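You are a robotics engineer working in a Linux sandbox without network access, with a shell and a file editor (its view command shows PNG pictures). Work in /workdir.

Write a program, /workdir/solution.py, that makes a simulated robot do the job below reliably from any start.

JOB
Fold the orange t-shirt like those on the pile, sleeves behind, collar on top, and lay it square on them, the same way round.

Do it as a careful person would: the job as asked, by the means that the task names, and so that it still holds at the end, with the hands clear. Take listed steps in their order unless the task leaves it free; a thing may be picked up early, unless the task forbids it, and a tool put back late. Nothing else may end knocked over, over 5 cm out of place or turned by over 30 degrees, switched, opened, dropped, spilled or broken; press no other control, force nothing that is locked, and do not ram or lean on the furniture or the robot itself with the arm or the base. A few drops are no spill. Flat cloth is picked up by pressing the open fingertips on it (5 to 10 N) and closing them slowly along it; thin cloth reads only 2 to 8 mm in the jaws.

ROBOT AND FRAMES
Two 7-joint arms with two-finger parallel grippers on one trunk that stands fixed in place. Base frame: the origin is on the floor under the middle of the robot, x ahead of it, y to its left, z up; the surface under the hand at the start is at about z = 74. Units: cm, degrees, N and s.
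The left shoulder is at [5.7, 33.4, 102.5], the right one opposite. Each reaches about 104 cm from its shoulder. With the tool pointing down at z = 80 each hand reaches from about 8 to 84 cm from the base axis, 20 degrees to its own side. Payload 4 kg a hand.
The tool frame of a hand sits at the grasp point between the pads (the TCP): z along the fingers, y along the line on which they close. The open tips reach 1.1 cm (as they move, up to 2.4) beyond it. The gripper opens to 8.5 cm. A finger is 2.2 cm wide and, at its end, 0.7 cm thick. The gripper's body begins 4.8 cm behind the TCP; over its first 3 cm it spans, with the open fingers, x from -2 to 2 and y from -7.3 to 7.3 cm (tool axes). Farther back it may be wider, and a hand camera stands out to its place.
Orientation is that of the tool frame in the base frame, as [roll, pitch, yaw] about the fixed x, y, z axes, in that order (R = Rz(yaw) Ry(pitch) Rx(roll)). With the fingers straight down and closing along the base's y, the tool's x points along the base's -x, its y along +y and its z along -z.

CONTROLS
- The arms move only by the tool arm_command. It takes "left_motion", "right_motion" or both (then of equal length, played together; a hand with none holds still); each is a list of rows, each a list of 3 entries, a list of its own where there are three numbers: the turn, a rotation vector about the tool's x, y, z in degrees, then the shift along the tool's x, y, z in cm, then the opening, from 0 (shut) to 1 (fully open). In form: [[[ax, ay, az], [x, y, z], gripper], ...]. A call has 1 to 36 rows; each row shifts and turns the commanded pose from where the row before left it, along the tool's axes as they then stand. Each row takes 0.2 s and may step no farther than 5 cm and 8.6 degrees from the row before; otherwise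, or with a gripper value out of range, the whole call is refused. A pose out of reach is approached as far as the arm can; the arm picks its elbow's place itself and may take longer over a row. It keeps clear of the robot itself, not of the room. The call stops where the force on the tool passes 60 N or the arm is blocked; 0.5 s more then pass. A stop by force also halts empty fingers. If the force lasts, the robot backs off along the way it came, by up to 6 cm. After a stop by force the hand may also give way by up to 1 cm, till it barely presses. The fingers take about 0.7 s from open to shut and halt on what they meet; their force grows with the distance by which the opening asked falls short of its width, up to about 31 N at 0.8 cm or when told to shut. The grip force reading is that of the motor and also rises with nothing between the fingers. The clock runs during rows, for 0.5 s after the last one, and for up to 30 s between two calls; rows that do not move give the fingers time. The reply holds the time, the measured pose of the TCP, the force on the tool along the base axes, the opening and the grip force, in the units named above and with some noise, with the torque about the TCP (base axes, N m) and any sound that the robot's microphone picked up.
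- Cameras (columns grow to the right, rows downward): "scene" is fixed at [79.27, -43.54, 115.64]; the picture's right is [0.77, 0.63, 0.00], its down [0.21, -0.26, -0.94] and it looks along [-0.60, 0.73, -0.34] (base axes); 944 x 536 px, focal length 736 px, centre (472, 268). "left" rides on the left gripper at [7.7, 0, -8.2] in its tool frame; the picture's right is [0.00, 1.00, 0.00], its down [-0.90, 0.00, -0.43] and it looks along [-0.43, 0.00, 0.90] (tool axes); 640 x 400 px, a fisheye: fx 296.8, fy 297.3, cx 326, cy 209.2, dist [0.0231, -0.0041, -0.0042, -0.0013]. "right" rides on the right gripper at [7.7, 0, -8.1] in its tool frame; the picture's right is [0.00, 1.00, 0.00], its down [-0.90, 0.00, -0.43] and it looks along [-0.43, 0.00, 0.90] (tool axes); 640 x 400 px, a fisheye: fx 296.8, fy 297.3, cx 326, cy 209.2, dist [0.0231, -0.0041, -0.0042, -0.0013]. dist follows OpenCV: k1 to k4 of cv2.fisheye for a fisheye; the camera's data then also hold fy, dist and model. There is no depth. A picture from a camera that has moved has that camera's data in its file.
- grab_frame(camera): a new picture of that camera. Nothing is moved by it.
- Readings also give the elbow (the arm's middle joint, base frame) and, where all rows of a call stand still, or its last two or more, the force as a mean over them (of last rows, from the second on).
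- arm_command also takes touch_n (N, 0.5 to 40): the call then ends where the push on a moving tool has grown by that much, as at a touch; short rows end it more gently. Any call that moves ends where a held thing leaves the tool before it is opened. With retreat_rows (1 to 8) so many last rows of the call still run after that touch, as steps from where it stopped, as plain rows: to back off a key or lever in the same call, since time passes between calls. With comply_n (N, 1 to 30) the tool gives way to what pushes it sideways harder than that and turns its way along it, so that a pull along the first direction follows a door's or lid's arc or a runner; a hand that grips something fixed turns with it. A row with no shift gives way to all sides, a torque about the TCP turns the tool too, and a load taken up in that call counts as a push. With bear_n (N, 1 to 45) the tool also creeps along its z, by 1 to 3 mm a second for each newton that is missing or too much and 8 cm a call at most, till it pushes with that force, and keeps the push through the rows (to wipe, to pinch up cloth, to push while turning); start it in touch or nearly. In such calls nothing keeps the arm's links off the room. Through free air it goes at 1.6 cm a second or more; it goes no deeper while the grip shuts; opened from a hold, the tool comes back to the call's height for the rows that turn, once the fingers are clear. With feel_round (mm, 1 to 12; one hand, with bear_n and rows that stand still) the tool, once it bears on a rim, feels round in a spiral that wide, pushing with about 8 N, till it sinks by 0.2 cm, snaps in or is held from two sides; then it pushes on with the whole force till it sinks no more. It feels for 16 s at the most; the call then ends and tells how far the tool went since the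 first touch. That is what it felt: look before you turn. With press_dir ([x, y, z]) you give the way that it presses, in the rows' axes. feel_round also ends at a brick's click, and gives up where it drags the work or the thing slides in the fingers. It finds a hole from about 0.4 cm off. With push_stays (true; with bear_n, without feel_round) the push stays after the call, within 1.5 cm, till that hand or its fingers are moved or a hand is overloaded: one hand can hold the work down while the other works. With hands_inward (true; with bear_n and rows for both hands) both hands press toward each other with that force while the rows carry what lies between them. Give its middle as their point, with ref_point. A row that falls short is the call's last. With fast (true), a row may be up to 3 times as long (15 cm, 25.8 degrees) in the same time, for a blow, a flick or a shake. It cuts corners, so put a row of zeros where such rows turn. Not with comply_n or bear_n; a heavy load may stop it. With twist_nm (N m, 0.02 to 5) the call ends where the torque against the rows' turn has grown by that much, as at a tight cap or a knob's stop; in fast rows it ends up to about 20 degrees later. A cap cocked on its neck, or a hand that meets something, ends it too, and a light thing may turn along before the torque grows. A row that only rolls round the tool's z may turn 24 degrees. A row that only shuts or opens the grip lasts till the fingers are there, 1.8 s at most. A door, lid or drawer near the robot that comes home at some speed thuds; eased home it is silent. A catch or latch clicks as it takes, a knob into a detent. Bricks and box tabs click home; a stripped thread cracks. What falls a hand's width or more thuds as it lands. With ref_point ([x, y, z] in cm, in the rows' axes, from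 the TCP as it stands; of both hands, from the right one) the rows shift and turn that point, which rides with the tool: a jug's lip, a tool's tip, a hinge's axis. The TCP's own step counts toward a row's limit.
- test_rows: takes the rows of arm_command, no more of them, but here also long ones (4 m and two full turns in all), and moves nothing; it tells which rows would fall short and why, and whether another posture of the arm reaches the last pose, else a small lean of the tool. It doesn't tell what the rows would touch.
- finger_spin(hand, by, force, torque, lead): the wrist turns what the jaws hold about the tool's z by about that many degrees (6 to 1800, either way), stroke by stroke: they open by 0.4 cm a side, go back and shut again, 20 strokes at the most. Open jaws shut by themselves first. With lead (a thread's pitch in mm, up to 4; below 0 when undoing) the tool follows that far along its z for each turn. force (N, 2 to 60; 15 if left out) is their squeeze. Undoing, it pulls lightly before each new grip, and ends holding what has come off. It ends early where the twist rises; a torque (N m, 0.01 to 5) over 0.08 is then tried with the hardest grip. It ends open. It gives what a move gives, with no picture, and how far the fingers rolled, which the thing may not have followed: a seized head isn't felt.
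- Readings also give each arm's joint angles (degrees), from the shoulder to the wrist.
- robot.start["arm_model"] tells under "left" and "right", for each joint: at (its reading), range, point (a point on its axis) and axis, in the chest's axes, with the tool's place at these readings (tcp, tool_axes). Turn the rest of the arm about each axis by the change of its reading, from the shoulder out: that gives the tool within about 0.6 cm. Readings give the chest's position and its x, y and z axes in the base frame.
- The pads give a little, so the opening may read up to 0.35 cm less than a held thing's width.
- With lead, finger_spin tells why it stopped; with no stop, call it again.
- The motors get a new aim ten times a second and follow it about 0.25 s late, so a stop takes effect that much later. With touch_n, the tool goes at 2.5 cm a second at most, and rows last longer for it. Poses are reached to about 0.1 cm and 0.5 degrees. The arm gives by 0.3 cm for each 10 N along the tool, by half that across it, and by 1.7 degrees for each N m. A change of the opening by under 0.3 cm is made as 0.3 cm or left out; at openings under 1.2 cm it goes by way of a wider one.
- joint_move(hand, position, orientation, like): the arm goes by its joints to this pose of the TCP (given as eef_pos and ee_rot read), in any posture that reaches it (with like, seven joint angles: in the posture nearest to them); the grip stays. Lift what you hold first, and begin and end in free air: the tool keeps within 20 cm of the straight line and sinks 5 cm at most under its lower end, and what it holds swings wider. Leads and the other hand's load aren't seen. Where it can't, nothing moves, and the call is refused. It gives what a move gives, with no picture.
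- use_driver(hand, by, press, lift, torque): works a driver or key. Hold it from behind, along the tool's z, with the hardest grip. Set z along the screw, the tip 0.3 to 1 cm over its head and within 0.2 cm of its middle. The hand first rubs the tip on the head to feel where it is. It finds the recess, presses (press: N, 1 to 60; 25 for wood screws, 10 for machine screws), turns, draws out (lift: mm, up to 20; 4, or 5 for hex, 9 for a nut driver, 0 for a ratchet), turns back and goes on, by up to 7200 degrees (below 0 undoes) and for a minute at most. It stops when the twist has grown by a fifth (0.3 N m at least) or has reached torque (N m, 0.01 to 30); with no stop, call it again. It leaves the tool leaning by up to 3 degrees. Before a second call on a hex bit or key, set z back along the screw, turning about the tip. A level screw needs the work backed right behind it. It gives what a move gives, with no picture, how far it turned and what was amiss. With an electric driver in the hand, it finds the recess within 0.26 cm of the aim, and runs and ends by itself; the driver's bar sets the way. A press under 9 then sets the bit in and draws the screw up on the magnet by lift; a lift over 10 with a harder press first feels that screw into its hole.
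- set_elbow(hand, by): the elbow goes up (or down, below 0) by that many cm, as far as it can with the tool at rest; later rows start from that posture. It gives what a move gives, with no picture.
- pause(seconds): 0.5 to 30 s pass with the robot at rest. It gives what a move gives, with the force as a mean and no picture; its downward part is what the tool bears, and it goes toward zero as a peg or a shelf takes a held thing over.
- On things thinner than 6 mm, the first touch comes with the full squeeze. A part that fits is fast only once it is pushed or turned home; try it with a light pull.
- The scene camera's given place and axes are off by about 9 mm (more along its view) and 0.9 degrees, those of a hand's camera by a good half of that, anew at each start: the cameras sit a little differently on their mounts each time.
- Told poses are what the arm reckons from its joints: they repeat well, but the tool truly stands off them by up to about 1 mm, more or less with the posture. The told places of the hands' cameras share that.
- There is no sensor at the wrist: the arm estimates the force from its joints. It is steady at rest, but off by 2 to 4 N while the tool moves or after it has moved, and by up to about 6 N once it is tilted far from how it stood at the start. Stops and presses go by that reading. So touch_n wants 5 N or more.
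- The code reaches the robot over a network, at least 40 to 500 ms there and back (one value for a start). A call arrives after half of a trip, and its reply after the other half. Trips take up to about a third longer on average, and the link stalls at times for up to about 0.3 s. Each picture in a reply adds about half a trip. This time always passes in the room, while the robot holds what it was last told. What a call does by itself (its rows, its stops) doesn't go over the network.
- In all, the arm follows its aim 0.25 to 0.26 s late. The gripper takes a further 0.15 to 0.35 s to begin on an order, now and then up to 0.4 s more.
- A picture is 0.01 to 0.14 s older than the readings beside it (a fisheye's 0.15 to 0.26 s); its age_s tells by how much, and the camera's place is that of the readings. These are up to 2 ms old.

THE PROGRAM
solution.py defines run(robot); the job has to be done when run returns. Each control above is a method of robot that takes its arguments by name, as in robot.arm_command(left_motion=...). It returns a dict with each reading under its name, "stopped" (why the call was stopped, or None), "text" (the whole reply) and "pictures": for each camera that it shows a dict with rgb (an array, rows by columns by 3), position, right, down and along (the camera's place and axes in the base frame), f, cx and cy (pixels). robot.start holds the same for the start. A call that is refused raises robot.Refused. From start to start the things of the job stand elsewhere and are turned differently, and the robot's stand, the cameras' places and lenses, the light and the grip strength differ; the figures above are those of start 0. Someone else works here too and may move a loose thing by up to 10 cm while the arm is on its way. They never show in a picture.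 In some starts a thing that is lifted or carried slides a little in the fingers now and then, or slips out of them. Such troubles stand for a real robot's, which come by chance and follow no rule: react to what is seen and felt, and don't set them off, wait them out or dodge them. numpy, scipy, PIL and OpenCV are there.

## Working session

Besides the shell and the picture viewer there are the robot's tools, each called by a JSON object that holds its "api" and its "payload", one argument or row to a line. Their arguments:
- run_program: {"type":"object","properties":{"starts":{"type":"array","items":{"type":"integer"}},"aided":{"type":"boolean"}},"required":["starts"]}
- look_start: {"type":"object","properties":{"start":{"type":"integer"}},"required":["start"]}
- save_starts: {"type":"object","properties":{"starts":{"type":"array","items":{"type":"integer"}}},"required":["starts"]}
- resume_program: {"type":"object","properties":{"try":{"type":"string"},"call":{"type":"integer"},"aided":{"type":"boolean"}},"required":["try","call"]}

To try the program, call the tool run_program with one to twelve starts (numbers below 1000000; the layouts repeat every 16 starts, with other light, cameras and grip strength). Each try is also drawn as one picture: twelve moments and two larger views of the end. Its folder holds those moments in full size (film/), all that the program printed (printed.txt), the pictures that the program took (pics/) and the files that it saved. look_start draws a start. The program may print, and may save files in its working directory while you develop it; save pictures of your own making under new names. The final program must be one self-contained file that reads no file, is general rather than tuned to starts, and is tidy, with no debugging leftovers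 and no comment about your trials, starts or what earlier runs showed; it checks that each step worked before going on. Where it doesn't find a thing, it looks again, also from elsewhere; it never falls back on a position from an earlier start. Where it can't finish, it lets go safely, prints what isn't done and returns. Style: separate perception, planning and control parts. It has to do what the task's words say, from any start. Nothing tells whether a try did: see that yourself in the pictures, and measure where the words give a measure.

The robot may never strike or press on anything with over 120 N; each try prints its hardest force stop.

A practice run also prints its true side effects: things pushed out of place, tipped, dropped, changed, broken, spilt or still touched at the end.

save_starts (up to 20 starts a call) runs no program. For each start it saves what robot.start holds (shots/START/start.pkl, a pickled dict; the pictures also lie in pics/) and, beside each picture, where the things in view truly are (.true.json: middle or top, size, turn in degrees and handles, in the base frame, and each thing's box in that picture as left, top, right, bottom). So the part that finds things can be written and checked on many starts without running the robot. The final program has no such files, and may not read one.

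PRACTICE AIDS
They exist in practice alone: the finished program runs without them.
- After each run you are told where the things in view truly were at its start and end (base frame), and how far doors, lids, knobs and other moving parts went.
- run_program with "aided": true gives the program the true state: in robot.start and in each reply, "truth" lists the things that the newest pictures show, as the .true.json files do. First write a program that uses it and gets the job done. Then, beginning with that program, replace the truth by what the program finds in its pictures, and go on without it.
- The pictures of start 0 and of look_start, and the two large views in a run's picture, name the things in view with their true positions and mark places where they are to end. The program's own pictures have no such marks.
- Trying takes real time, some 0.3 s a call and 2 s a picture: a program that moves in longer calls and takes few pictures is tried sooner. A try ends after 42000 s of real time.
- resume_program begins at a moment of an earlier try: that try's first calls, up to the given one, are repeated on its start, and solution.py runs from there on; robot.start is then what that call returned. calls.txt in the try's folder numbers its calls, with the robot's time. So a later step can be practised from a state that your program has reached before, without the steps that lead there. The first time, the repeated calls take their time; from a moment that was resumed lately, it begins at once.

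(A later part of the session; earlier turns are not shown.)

```bash
cd /workdir && cat src/a_base.py src/b_see.py
```

```text
"""Folds a loose T-shirt like those on the pile and lays it on them.

Both hands carry the cloth four times: they lay the shirt face down with one side
folded in, fold the other side in, fold the hem up to the shoulders, and turn the
parcel over onto the pile.

Lengths are in cm and angles in degrees, in the base frame. The file has four
parts: geometry, perception, planning and control; run() at the end joins them.
"""
from dataclasses import dataclass, field, replace
from itertools import combinations, product

import cv2
import numpy as np
from scipy import ndimage, optimize, stats
from scipy.spatial.transform import Rotation

HANDS = ("left", "right")
SIGN = {"left": 1, "right": -1}
TIP = 2.4                   # the shut finger tips lie this far beyond the TCP
TABLE = 74.0                # the height of the table top
EMPTY = 0.1                 # shut jaws that read less than this hold nothing
TOLERANCE = 2.5             # how far a folded shirt may be off the pile's size and edges

# The cut of the flat shirt: (from its middle line, from the back of its neck).
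SLEEVE_TIP = np.array([25.2, 9.8])
HEM_CORNER = np.array([16.1, 42.2])
COLLAR_RISE = 1.3           # the collar's tips stand out beyond the back of the neck
LAY_DIRECTION = 90.0        # the shirt is laid across the table, its hem to the left


class Trouble(Exception):
    """A step did not work out."""


def require(condition, otherwise):
    if not condition:
        raise Trouble(otherwise)


# ---------------------------------------------------------------- geometry

def heading(angle):
    return np.array([np.cos(np.radians(angle)), np.sin(np.radians(angle))])


def bearing(vector):
    return float(np.degrees(np.arctan2(vector[1], vector[0])))


def left_of(vector):
    return np.array([-vector[1], vector[0]])


def unit(vector):
    return np.asarray(vector, float) / max(np.linalg.norm(vector), 1e-9)


def wrapped(angle, around=0.0):
    return (angle - around + 180) % 360 - 180 + around


def turn_matrix(vector):
    """The rotation matrix of a rotation vector in radians."""
    return cv2.Rodrigues(np.asarray(vector, float))[0]


def turn_vector(matrix):
    return Rotation.from_matrix(matrix).as_rotvec()


@dataclass(frozen=True)
class Frame:
    """A place and direction on the table; a runs to its right, b ahead."""
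    origin: np.ndarray
    angle: float

    @property
    def ahead(self):
        return heading(self.angle)

    @property
    def right(self):
        return -left_of(self.ahead)

    def turned(self, by):
        return Frame(self.origin, self.angle + by)

    def at(self, a, b):
        return self.origin + np.multiply.outer(a, self.right) + np.multiply.outer(b, self.ahead)

    def local(self, points):
        return (np.asarray(points) - self.origin) @ np.array([self.right, self.ahead]).T

    def crossing(self, other):
        """Where this frame's line ahead meets that of the other."""
        return self.at(0, -other.local(self.origin)[0] / (self.ahead @ other.right))


@dataclass(frozen=True)
class Pose:
    """A hand, by its shut finger tips. At yaw 0 the fingers close along y;
    lean is the way that they point off the vertical, its length the angle."""
    xy: np.ndarray
    z: float
    yaw: float
    grip: float = 0.0
    lean: np.ndarray = field(default_factory=lambda: np.zeros(2))

    @property
    def axes(self):
        lean = turn_matrix(np.radians([self.lean[1], -self.lean[0], 0]))
        return lean @ turn_matrix([0, 0, np.radians(self.yaw)]) @ np.diag([-1.0, 1.0, -1.0])

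    @property
    def tip(self):
        return np.array([*self.xy, self.z])

    @property
    def tcp(self):
        return self.tip - TIP * self.axes[:, 2]

    def shifted(self, by=(0, 0), up=0.0, **changes):
        return replace(self, xy=self.xy + np.asarray(by), z=self.z + up, **changes)

    def toward(self, other, share):
        return Pose(*(mine + (theirs - mine) * share
                      for mine, theirs in zip(vars(self).values(), vars(other).values())))

    @staticmethod
    def from_reading(reading, hand, near_yaw=0.0, grip=1.0):
        axes = Rotation.from_euler("xyz", reading[hand + "_ee_rot"], degrees=True).as_matrix()
        lean = np.degrees(np.arccos(np.clip(-axes[2, 2], -1, 1))) * unit(axes[:2, 2])
        upright = turn_matrix(np.radians([lean[1], -lean[0], 0])).T @ axes
        tip = np.array(reading[hand + "_eef_pos"]) + TIP * axes[:, 2]
        return Pose(tip[:2], tip[2], wrapped(bearing(-upright[:, 0]), near_yaw), grip, lean)


def steps_between(start, goal, stride):
    """How many rows it takes from one pose to the next."""
    turn = np.hypot(goal.yaw - start.yaw, np.linalg.norm(goal.lean - start.lean))
    return max(1, int(np.ceil(max(np.linalg.norm(goal.tcp - start.tcp) / stride, turn / 7.5))))


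class Arm:
    """The kinematics of one arm, from the model that the robot gives."""

    def __init__(self, start, hand):
        model, chest = start["arm_model"][hand], np.array(start["chest position"])
        self.rest = np.radians(model["at"])
        self.limits = np.radians(model["range"])
        self.points = np.array(model["point"]) + chest
        self.joint_axes = np.array([unit(axis) for axis in model["axis"]])
        self.tcp = np.array(model["tcp"]) + chest
        self.tool = Rotation.from_matrix(np.array(model["tool_axes"]).T).as_matrix()
        self.shoulder = np.array([*self.points[0, :2], self.points[1, 2]])
        self.upper = np.linalg.norm(self.points[3] - self.points[1])
        self.fore = np.linalg.norm(self.points[5] - self.points[3])
        self.hand = np.linalg.norm(self.tcp - self.points[5]) + TIP

    def forward(self, joints):
        """The TCP, the tool's axes and the Jacobian (metres and radians)."""
        turn, shift, points, axes = np.eye(3), np.zeros(3), [], []
        for point, axis, angle in zip(self.points, self.joint_axes, joints - self.rest):
            points.append(turn @ point + shift)
            axes.append(turn @ axis)
            own = turn_matrix(axis * angle)
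            shift = shift + turn @ (point - own @ point)
            turn = turn @ own
        tcp = turn @ self.tcp + shift
        linear = np.cross(axes, tcp - np.array(points)) / 100
        return tcp, turn @ self.tool, np.hstack([linear, axes]).T

    def solve(self, joints, pose, swivel=None):
        """Joints for a pose: by the least change, as the robot follows rows,
        or else with the upper arm rolled to swivel."""
        goal, axes = pose.tcp, pose.axes
        for _ in range(8 if swivel is None else 60):
            tcp, tool, jacobian = self.forward(joints)
            miss = np.r_[(goal - tcp) / 100, turn_vector(axes @ tool.T)]
            if swivel is not None:
                jacobian = np.vstack([jacobian, np.eye(7)[2]])
                miss = np.r_[miss, np.radians(swivel) - joints[2]]
            if np.abs(miss).max() < 1e-3:
                break
            change = jacobian.T @ np.linalg.solve(jacobian @ jacobian.T + 1e-4 * np.eye(len(miss)), miss)
            joints = joints + change * min(1.0, 0.2 / np.abs(change).max())
        return joints

    def posture(self, pose, swivel):
        """An elbow-up posture for a pose."""
        azimuth = np.radians(bearing(pose.xy - self.shoulder[:2])) * self.joint_axes[0, 2]
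        joints = np.array([azimuth, *np.radians([30, 0, 85, 0, 65, 0])])
        tool = self.forward(joints)[1]
        joints[6] = turn_vector(pose.axes @ tool.T) @ self.forward(joints)[2][3:, 6]
        joints = self.solve(joints, pose, swivel)
        return np.radians(wrapped(np.degrees(joints)))

    def slack(self, joints):
        """How far the joints are from their ends; the rolling ones count less."""
        room = np.minimum(joints - self.limits[:, 0], self.limits[:, 1] - joints)
        return float(np.degrees(room * [0.15, 1, 0.15, 2, 0.3, 1.5, 0.5]).min())

    def eased(self, pose, free=None):
        """The pose, leant till the arm is neither stretched nor cramped.
        It leans mainly along the direction free."""
        outward = unit(pose.xy - self.shoulder[:2])
        way = outward
        if free is not None:
            across = left_of(free)
            way = unit(free * (free @ outward) + 0.3 * across * (across @ outward))
        sense = 0
        for _ in range(90):
            wrist = pose.tip - self.hand * pose.axes[:, 2] - self.shoulder
            span = np.linalg.norm(wrist)
            cosine = (span ** 2 + self.fore ** 2 - self.upper ** 2) / (2 * span * self.fore)
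            slope = np.arcsin(wrist[2] / span) - np.arccos(np.clip(cosine, -1, 1))
            forearm = np.r_[unit(wrist[:2]) * np.cos(slope), np.sin(slope)]
            bend = np.degrees(np.arccos(forearm @ pose.axes[:, 2]))
            need = 1 if span > self.upper + self.fore - 2.6 or bend > 102 else -1 if span < 27 else 0
            if need == 0 or need == -sense:
                break
            sense = need
            pose = replace(pose, lean=pose.lean + need * way)
        return pose


# -------------------------------------------------------------- perception

CELL = 1 / 6                # the size of a pixel in a top view
MAP_X, MAP_Y = 100.0, 60.0  # the far left corner of a top view
MAP_SHAPE = (540, 720)


def places(pixels):
    """Places on the table for (column, row) pixels of a top view."""
    return np.array([MAP_X, MAP_Y]) - CELL * np.asarray(pixels, float)[..., ::-1]


GRID = places(np.stack(np.meshgrid(np.arange(MAP_SHAPE[1]), np.arange(MAP_SHAPE[0])), -1))


def balanced(rgb):
    """A hand camera's picture without its colour cast, judged by the dark gripper at its foot."""
    foot = np.float32(rgb[-70:, 100:-100]).reshape(-1, 3)
    gripper = foot[foot.sum(1) <= np.percentile(foot.sum(1), 35)].mean(0) / [1.06, 1.0, 0.94] + 1e-3
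    return np.float32(rgb * np.clip(gripper.mean() / gripper, 0.8, 1.25))


class Photo:
    """A fisheye picture from a hand's camera."""

    def __init__(self, hand, picture, mount_error):
        self.hand, self.rgb = hand, balanced(picture["rgb"])
        self.told_position = np.array(picture["position"])
        self.told_axes = Rotation.from_matrix(
            np.array([picture[axis] for axis in ("right", "down", "along")]).T).as_matrix()
        self.focal = np.array([picture["f"], picture["fy"]])
        self.centre = np.array([picture["cx"], picture["cy"]])
        self.distortion = np.r_[1.0, picture["dist"]]
        self.remount(mount_error)

    def remount(self, error):
        """Corrects the camera's pose by a shift and a turn along its own axes."""
        self.position = self.told_position + self.told_axes @ error[:3]
        self.axes = self.told_axes @ turn_matrix(np.radians(error[3:]))

    def sight(self, points, z):
        """The lines of sight to places at height z, in the camera's axes."""
        return (np.concatenate([points, np.full_like(points[..., :1], z)], -1) - self.position) @ self.axes

    def top_view(self, z):
        """The picture as laid on the plane at height z, and how well it shows each place."""
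        sight = self.sight(GRID, z)
        aside = np.hypot(sight[..., 0], sight[..., 1]) + 1e-9
        angle = np.arctan2(aside, sight[..., 2])
        radius = angle * np.polynomial.polynomial.polyval(angle ** 2, self.distortion)
        across, down = sight[..., 0] * radius / aside, sight[..., 1] * radius / aside
        columns, rows = (self.centre[k] + self.focal[k] * along for k, along in enumerate((across, down)))
        image = cv2.remap(self.rgb, columns.astype(np.float32), rows.astype(np.float32), cv2.INTER_LINEAR)
        clear_of_fingers = (down < 0.08) | ((np.abs(across) < 0.22) & (down < 0.5))
        usable = (rows > 2) & (radius < 0.98) & clear_of_fingers
        feather = np.minimum(cv2.distanceTransform(np.uint8(usable), cv2.DIST_L2, 3) * CELL / 2, 1)
        steepness = (self.position[2] - z) / np.linalg.norm(sight, axis=-1)
        return image, feather ** 0.1 * steepness


def matched_sights(photos):
    """Pairs of lines of sight (photo, line, photo, line) that show the same spot."""
    sift, spots = cv2.SIFT_create(contrastThreshold=0.012), []
    for photo in photos:
        image, quality = photo.top_view(TABLE)
        usable = cv2.erode(np.uint8(quality > 0.6), np.ones((13, 13)))
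        found, looks = sift.detectAndCompute(np.uint8(image.mean(-1).clip(0, 255)), usable)
        spots.append((places([spot.pt for spot in found]), looks) if len(found) > 1 else None)
    pairs = []
    for first, second in combinations(range(len(photos)), 2):
        if spots[first] is None or spots[second] is None:
            continue
        (here, own), (there, other) = spots[first], spots[second]
        for best, next_best in cv2.BFMatcher().knnMatch(own, other, k=2):
            one, two = here[best.queryIdx], there[best.trainIdx]
            if best.distance < 0.7 * next_best.distance and np.linalg.norm(one - two) < 6:
                pairs.append((first, unit(photos[first].sight(one, TABLE)),
                              second, unit(photos[second].sight(two, TABLE))))
    return pairs


def mount_errors(photos):
    """How each camera sits on its mount, so that lines of sight to the same spot meet.
    The photos are corrected accordingly."""
    pairs = matched_sights(photos)
    require(len(pairs) >= 60, "the pictures have too little in common to align the cameras")
    first, one, second, two = map(np.array, zip(*pairs))

    def gaps(errors):
        for photo in photos:
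            photo.remount(errors.reshape(2, 6)[HANDS.index(photo.hand)])
        position, axes = np.array([p.position for p in photos]), np.array([p.axes for p in photos])
        ray, other = np.einsum("nij,nj->ni", axes[first], one), np.einsum("nij,nj->ni", axes[second], two)
        base = position[second] - position[first]
        normal = np.cross(ray, other)
        normal /= np.linalg.norm(normal, axis=1)[:, None] + 1e-9
        return np.r_[(base * normal).sum(1) / 0.12, errors / 0.6]

    errors = np.zeros(12)
    for scale in (5.0, 1.0):
        errors = optimize.least_squares(gaps, errors, loss="cauchy", f_scale=scale).x
    gaps(errors)
    return dict(zip(HANDS, errors.reshape(2, 6)))


def disc(radius):
    size = 2 * round(radius / CELL) + 1
    return cv2.getStructuringElement(cv2.MORPH_ELLIPSE, (size, size))


def pieces(mask, least):
    """The connected parts of a mask with at least that area, largest first."""
    labels, count = ndimage.label(cv2.morphologyEx(np.uint8(mask), cv2.MORPH_OPEN, disc(0.35)))
    areas = np.bincount(labels.ravel(), minlength=count + 1)[1:] * CELL ** 2
    return [labels == k + 1 for k in np.argsort(-areas) if areas[k] >= least]


class TopView:
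    """Photos merged on a level plane, each place from the steepest view of it."""

    def __init__(self, photos, z):
        images, qualities = map(np.array, zip(*(photo.top_view(z) for photo in photos)))
        weights = qualities[..., None] ** 30
        self.quality = qualities.max(0)
        self.seen = self.quality > 0.4
        self.rgb = np.float32((images * weights).sum(0) / (weights.sum(0) + 1e-30))
        red, green, blue = cv2.split(cv2.GaussianBlur(self.rgb, (0, 0), 0.8) + 1)
        self.warmth = (red - blue) / (red + blue)
        self.yellowness = (green - blue) / np.maximum(red - blue, 1)
        least = np.maximum(0.06, 0.4 * cv2.dilate(self.warmth, disc(0.5)))
        self.orange = self.seen & (self.warmth > least) & (red > 0.9 * green)

    def shows(self, mask):
        return self.seen[ndimage.binary_dilation(mask, iterations=3)].all()


class Shape:
    """A piece of cloth as seen from above."""

    def __init__(self, mask):
        self.plain, self.mask = mask, ndimage.binary_fill_holes(mask)
        self.points = GRID[self.mask]
        self.centre = self.points.mean(0)
        self.area = len(self.points) * CELL ** 2

    def extent(self, frame, start=-np.inf, end=np.inf):
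        """How far it reaches to the frame's right, between two values of b."""
        a, b = frame.local(self.points).T
        within = a[(b >= start) & (b <= end)]
        require(len(within), "the shirt's outline is not as it should be")
        return within.max()

    def edge(self, frame, start, end):
        """Its edge on the frame's right as a frame, and how far that is from straight."""
        require(end - start > 3, "the shirt's outline lacks a straight edge")
        b = np.arange(start, end, 0.5) + 0.25
        a = np.array([self.extent(frame, at - 0.25, at + 0.25) for at in b])
        misses = np.abs(a - np.polyval(stats.siegelslopes(a, b)[:2], b))
        fitting = misses <= max(0.5, np.median(misses))
        slope, offset = np.polyfit(b[fitting], a[fitting], 1)
        line = Frame(frame.at(offset + slope * b.mean(), b.mean()), frame.angle - np.degrees(np.arctan(slope)))
        return line, np.abs(a - offset - slope * b).max()

    def tip(self, angle, depth=1.5):
        """Its farthest point in a direction, centred on the last bit of cloth."""
        frame = Frame(self.centre, angle)
        a, b = frame.local(self.points).T
        return frame.at(a[b > b.max() - depth].mean(), b.max())

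    def box(self, angle):
        """The rectangle along its straight edges; the collar lies toward angle."""
        frame = Frame(self.centre, angle)
        for _ in range(3):
            right, ahead, left, back = (self.extent(frame.turned(turn)) for turn in (0, 90, 180, 270))
            sides = [self.edge(frame, -back + 2, ahead - 4)[0],
                     self.edge(frame.turned(180), -ahead + 4, back - 2)[0].turned(-180)]
            foot = self.edge(frame.turned(-90), -left + 3, right - 3)[0].turned(90)
            frame = Frame(frame.origin, np.mean([line.angle for line in (*sides, foot)]))
        right, left = (frame.local(side.origin)[0] for side in sides)
        back, ahead = frame.local(foot.origin)[1], self.extent(frame.turned(90))
        middle = frame.at((right + left) / 2, (ahead + back) / 2)
        return Box(Frame(middle, frame.angle), right - left, ahead - back)


@dataclass
class Box:
    """A folded shirt: its middle, with the collar ahead, and its size."""
    frame: Frame
    width: float
    length: float

    @property
    def corners(self):
        return self.frame.at(np.array([1, 1, -1, -1]) * self.width / 2, np.array([1, -1, -1, 1]) * self.length / 2)

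    def covers(self, margin):
        return (np.abs(self.frame.local(GRID)) < [self.width / 2 + margin, self.length / 2 + margin]).all(-1)


@dataclass
class Pile(Box):
    """The pile's top shirt, and the height of its print."""
    top: float

    def lies_square_on(self, below):
        misses = below.frame.local(self.corners) - below.frame.local(below.corners)
        return self.top > below.top + 1 and np.abs(misses).max() < TOLERANCE


@dataclass
class Table:
    """The table's near and right edges."""
    near: float
    right: float

    @property
    def mask(self):
        return (GRID[..., 0] > self.near + 0.2) & (GRID[..., 1] > self.right - 1)


def find_table(photos):
    """The edges are where the blue of the table top falls off along a whole line."""
    view = TopView(photos, TABLE)
    tops = pieces(view.seen & (view.warmth < -0.08), 400)
    require(tops, "the table is not in view")
    row, column = np.median(np.nonzero(tops[0]), axis=1).astype(int)
    blue = np.where(view.seen, view.rgb[..., 2] + 5, np.nan)

    def first_fall(band, start):
        """The first row after start across which the band grows darker."""
        falls = np.nan_to_num(band[6:] / band[:-6], nan=1.0)
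        found = np.flatnonzero(np.median(falls, axis=1)[start:] < 0.75)
        require(len(found), "the table's edge is not in view")
        return start + found[0] + 6

    right = first_fall(blue[int(30 / CELL):int(70 / CELL)].T, column)
    near = first_fall(blue[:, right - int(50 / CELL):right], row)
    return Table(*places([right, near]))


def printed_shirts(view, table):
    """The folded shirts that lie wholly in view with their print up, each with the middle of its print."""
    found = []
    for mask in pieces(view.orange & table.mask, 150):
        shape = Shape(mask)
        size = cv2.minAreaRect(np.float32(shape.points))[1]
        if shape.area < 0.8 * size[0] * size[1] or max(size) > 36 or not view.shows(shape.mask):
            continue
        inner = cv2.erode(np.uint8(shape.mask), disc(1.0)) > 0
        pale = inner & (view.warmth < 0.65 * np.median(view.warmth[inner]))
        if 15 < pale.sum() * CELL ** 2 < 0.3 * shape.area:
            found.append((shape, GRID[pale].mean(0)))
    return found


def find_pile(photos, table):
    """The pile, from all the photos that show the whole of it; the lines of sight to its print give its height."""
    guess = TABLE + 3
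    sightings = [(photo, shape, motif) for photo in photos
                 for shape, motif in printed_shirts(TopView([photo], guess), table)]
    require(sightings, "the pile is not in view")
    rough = max((shape for _, shape, _ in sightings), key=lambda shape: shape.centre[0])
    whole, gram, moment = [], np.zeros((3, 3)), np.zeros(3)
    for photo, shape, motif in sightings:
        if np.linalg.norm(shape.centre - rough.centre) < 7:
            ray = unit(np.r_[motif, guess] - photo.position)
            across = np.eye(3) - np.outer(ray, ray)
            whole, gram, moment = whole + [photo], gram + across, moment + across @ photo.position
    require(np.linalg.eigvalsh(gram)[0] > 0.05, "the pile is not seen from two sides")
    motif = np.linalg.solve(gram, moment)
    common = np.all([TopView([photo], motif[2] - 0.7).orange for photo in whole], 0)
    tops = pieces(common & ndimage.binary_dilation(rough.mask, iterations=20), 150)
    require(tops, "the views of the pile disagree")
    top = Shape(tops[0])
    box = top.box(bearing(top.centre - motif[:2]))
    return Pile(box.frame, box.width, box.length, motif[2])


def find_shirt(view, table, pile):
    """The outline of the loose shirt on the table."""
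    masks = pieces(view.orange & table.mask & ~pile.covers(0.6), 200)
    mask = min(masks, key=lambda mask: np.median(view.yellowness[mask]), default=None)
    require(mask is not None and view.shows(mask), "the loose shirt is not wholly in view")
    return Shape(mask)


def has_moved(shape, photos, table, pile):
    """Whether close-up photos disagree with an outline seen before."""
    view = TopView(photos, TABLE + 1)
    differs = (shape.plain & (view.warmth < 0.02)) | (~shape.mask & (view.warmth > 0.15))
    differs &= (view.quality > 0.78) & table.mask & ~pile.covers(4)
    differs &= cv2.dilate(np.uint8(shape.mask), disc(3.0)) > 0
    return cv2.morphologyEx(np.uint8(differs), cv2.MORPH_OPEN, disc(0.8)).sum() * CELL ** 2 > 8


@dataclass
class Heap:
    """The shirt as it was left: its lower part is turned over the chest at a slant.
    hem is the corner on top, facing along its side edge; sleeve is the bare sleeve's tip."""
    shape: Shape
    hem: Frame
    sleeve: np.ndarray


def longest_crease(view, shape):
    """The longest straight dark line inside a shape, and its length."""
    grey = cv2.GaussianBlur(view.rgb[..., 1], (0, 0), 0.8)
    darkness = cv2.morphologyEx(grey, cv2.MORPH_BLACKHAT, disc(0.8)) / (grey + 20)
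    inner = cv2.erode(np.uint8(shape.mask), disc(1.0)) > 0
    dark = inner & (darkness > np.percentile(darkness[inner], 88))
    points, weights = GRID[dark], darkness[dark]
    best = 0, None
    for angle in range(180):
        counts, edges = np.histogram(points @ heading(angle - 90), np.arange(-120, 120, 0.2))
        counts = np.convolve(counts, np.ones(3), "same")
        if counts.max() > best[0]:
            best = counts.max(), Frame(heading(angle - 90) * (edges[counts.argmax()] + 0.1), angle)
    line = best[1]
    for _ in range(3):
        a, b = line.local(points).T
        near = np.abs(a) < 0.5
        slope, offset = np.polyfit(b[near], a[near], 1, w=weights[near])
        line = Frame(line.at(offset, 0), line.angle - np.degrees(np.arctan(slope)))
    return line, len(np.unique(b[near].round()))


def find_heap(photos, table, pile):
    view = TopView(photos, TABLE + 1)
    shape = find_shirt(view, table, pile)
    line, length = longest_crease(view, shape)
    require(length >= 14, "the shirt shows no turned-over side edge")
    if line.local(shape.centre)[0] > 0:
        line = line.turned(180)
    corner = line.at(0, shape.extent(line.turned(90), 0.1, 0.5))
    sleeve = shape.tip(line.angle + 196)
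    require(abs(np.linalg.norm(corner - sleeve) - np.linalg.norm(HEM_CORNER - SLEEVE_TIP)) < 4,
            "the shirt's side does not lie stretched out from the hem to the sleeve")
    return Heap(shape, Frame(corner, line.angle), sleeve)


@dataclass
class Flat:
    """The shirt face down. The frame starts at the back of the neck and runs to the hem;
    far and near are the side edges."""
    shape: Shape
    frame: Frame
    far: Frame
    near: Frame
    hem: Frame

    @property
    def length(self):
        return self.frame.local(self.frame.crossing(self.hem))[1]

    def sides(self, b):
        """Where the near and the far edge lie at some distance from the neck."""
        level = Frame(self.frame.at(0, b), self.frame.angle + 90)
        return [self.frame.local(level.crossing(edge))[0] for edge in (self.near, self.far)]


def find_flat(photos, table, pile, near_from):
    """The shirt as laid, with its far side folded; its near edge is straight from b = near_from on."""
    shape = find_shirt(TopView(photos, TABLE + 0.5), table, pile)
    frame = Frame(shape.centre, LAY_DIRECTION)
    for _ in range(2):
        top, bottom = -shape.extent(frame.turned(-90)), shape.extent(frame.turned(90))
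        far, far_roughness = shape.edge(frame, top + 6, bottom - 4)
        frame = Frame(shape.centre, far.angle)
    middle = Frame(far.at(-pile.width / 2 - 0.5, 0), far.angle)
    a, b = middle.local(shape.points).T
    tips = []
    for side in (-1, 1):
        own = (a * side > 2) & (a * side < 9)
        tips.append(shape.points[own & (b < b[own].min(initial=np.inf) + 0.4)])
    require(all(map(len, tips)), "the collar is not to be seen")
    neck = (tips[0].mean(0) + tips[1].mean(0)) / 2 + (COLLAR_RISE - 0.25) * far.ahead
    frame = Frame(neck, far.angle)
    length = shape.extent(frame.turned(90))
    near, near_roughness = shape.edge(frame.turned(180), -length + 3, -near_from)
    hem, hem_roughness = shape.edge(frame.turned(90), -frame.local(far.origin)[0] + 2,
                                    -frame.local(near.origin)[0] - 2)
    flat = Flat(shape, frame, far, near.turned(-180), hem)
    require(max(far_roughness, near_roughness, hem_roughness) < 5 and abs(flat.length - HEM_CORNER[1]) < 5,
            "the shirt does not lie flat")
    return flat


def find_sheet(photos, table, pile):
    """The shirt with one side folded in."""
    sheet = find_flat(photos, table, pile, near_from=22)
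    near, far = sheet.sides(30)
    require(abs(near + HEM_CORNER[0]) < 4, "the shirt is not spread to its width")
    require(abs(far - pile.width / 2) < TOLERANCE + 1, "the first side is not folded in to the pile's width")
    return sheet


def find_strip(photos, table, pile):
    """The shirt with both sides folded in."""
    strip = find_flat(photos, table, pile, near_from=5)
    near, far = strip.sides(20)
    require(abs(far - near - pile.width) < TOLERANCE + 1, "the sides are not folded in to the pile's width")
    return strip


@dataclass
class Parcel:
    """The folded shirt."""
    shape: Shape
    box: Box


def find_parcel(photos, table, pile):
    shape = find_shirt(TopView(photos, TABLE + 1.2), table, pile)
    box = shape.box(LAY_DIRECTION - 180)
    require(max(abs(box.width - pile.width), abs(box.length - pile.length)) < TOLERANCE + 2,
            "the shirt is not folded to the pile's size")
    require(shape.area > 0.86 * box.width * box.length, "the folded shirt is not square")
    return Parcel(shape, box)
```

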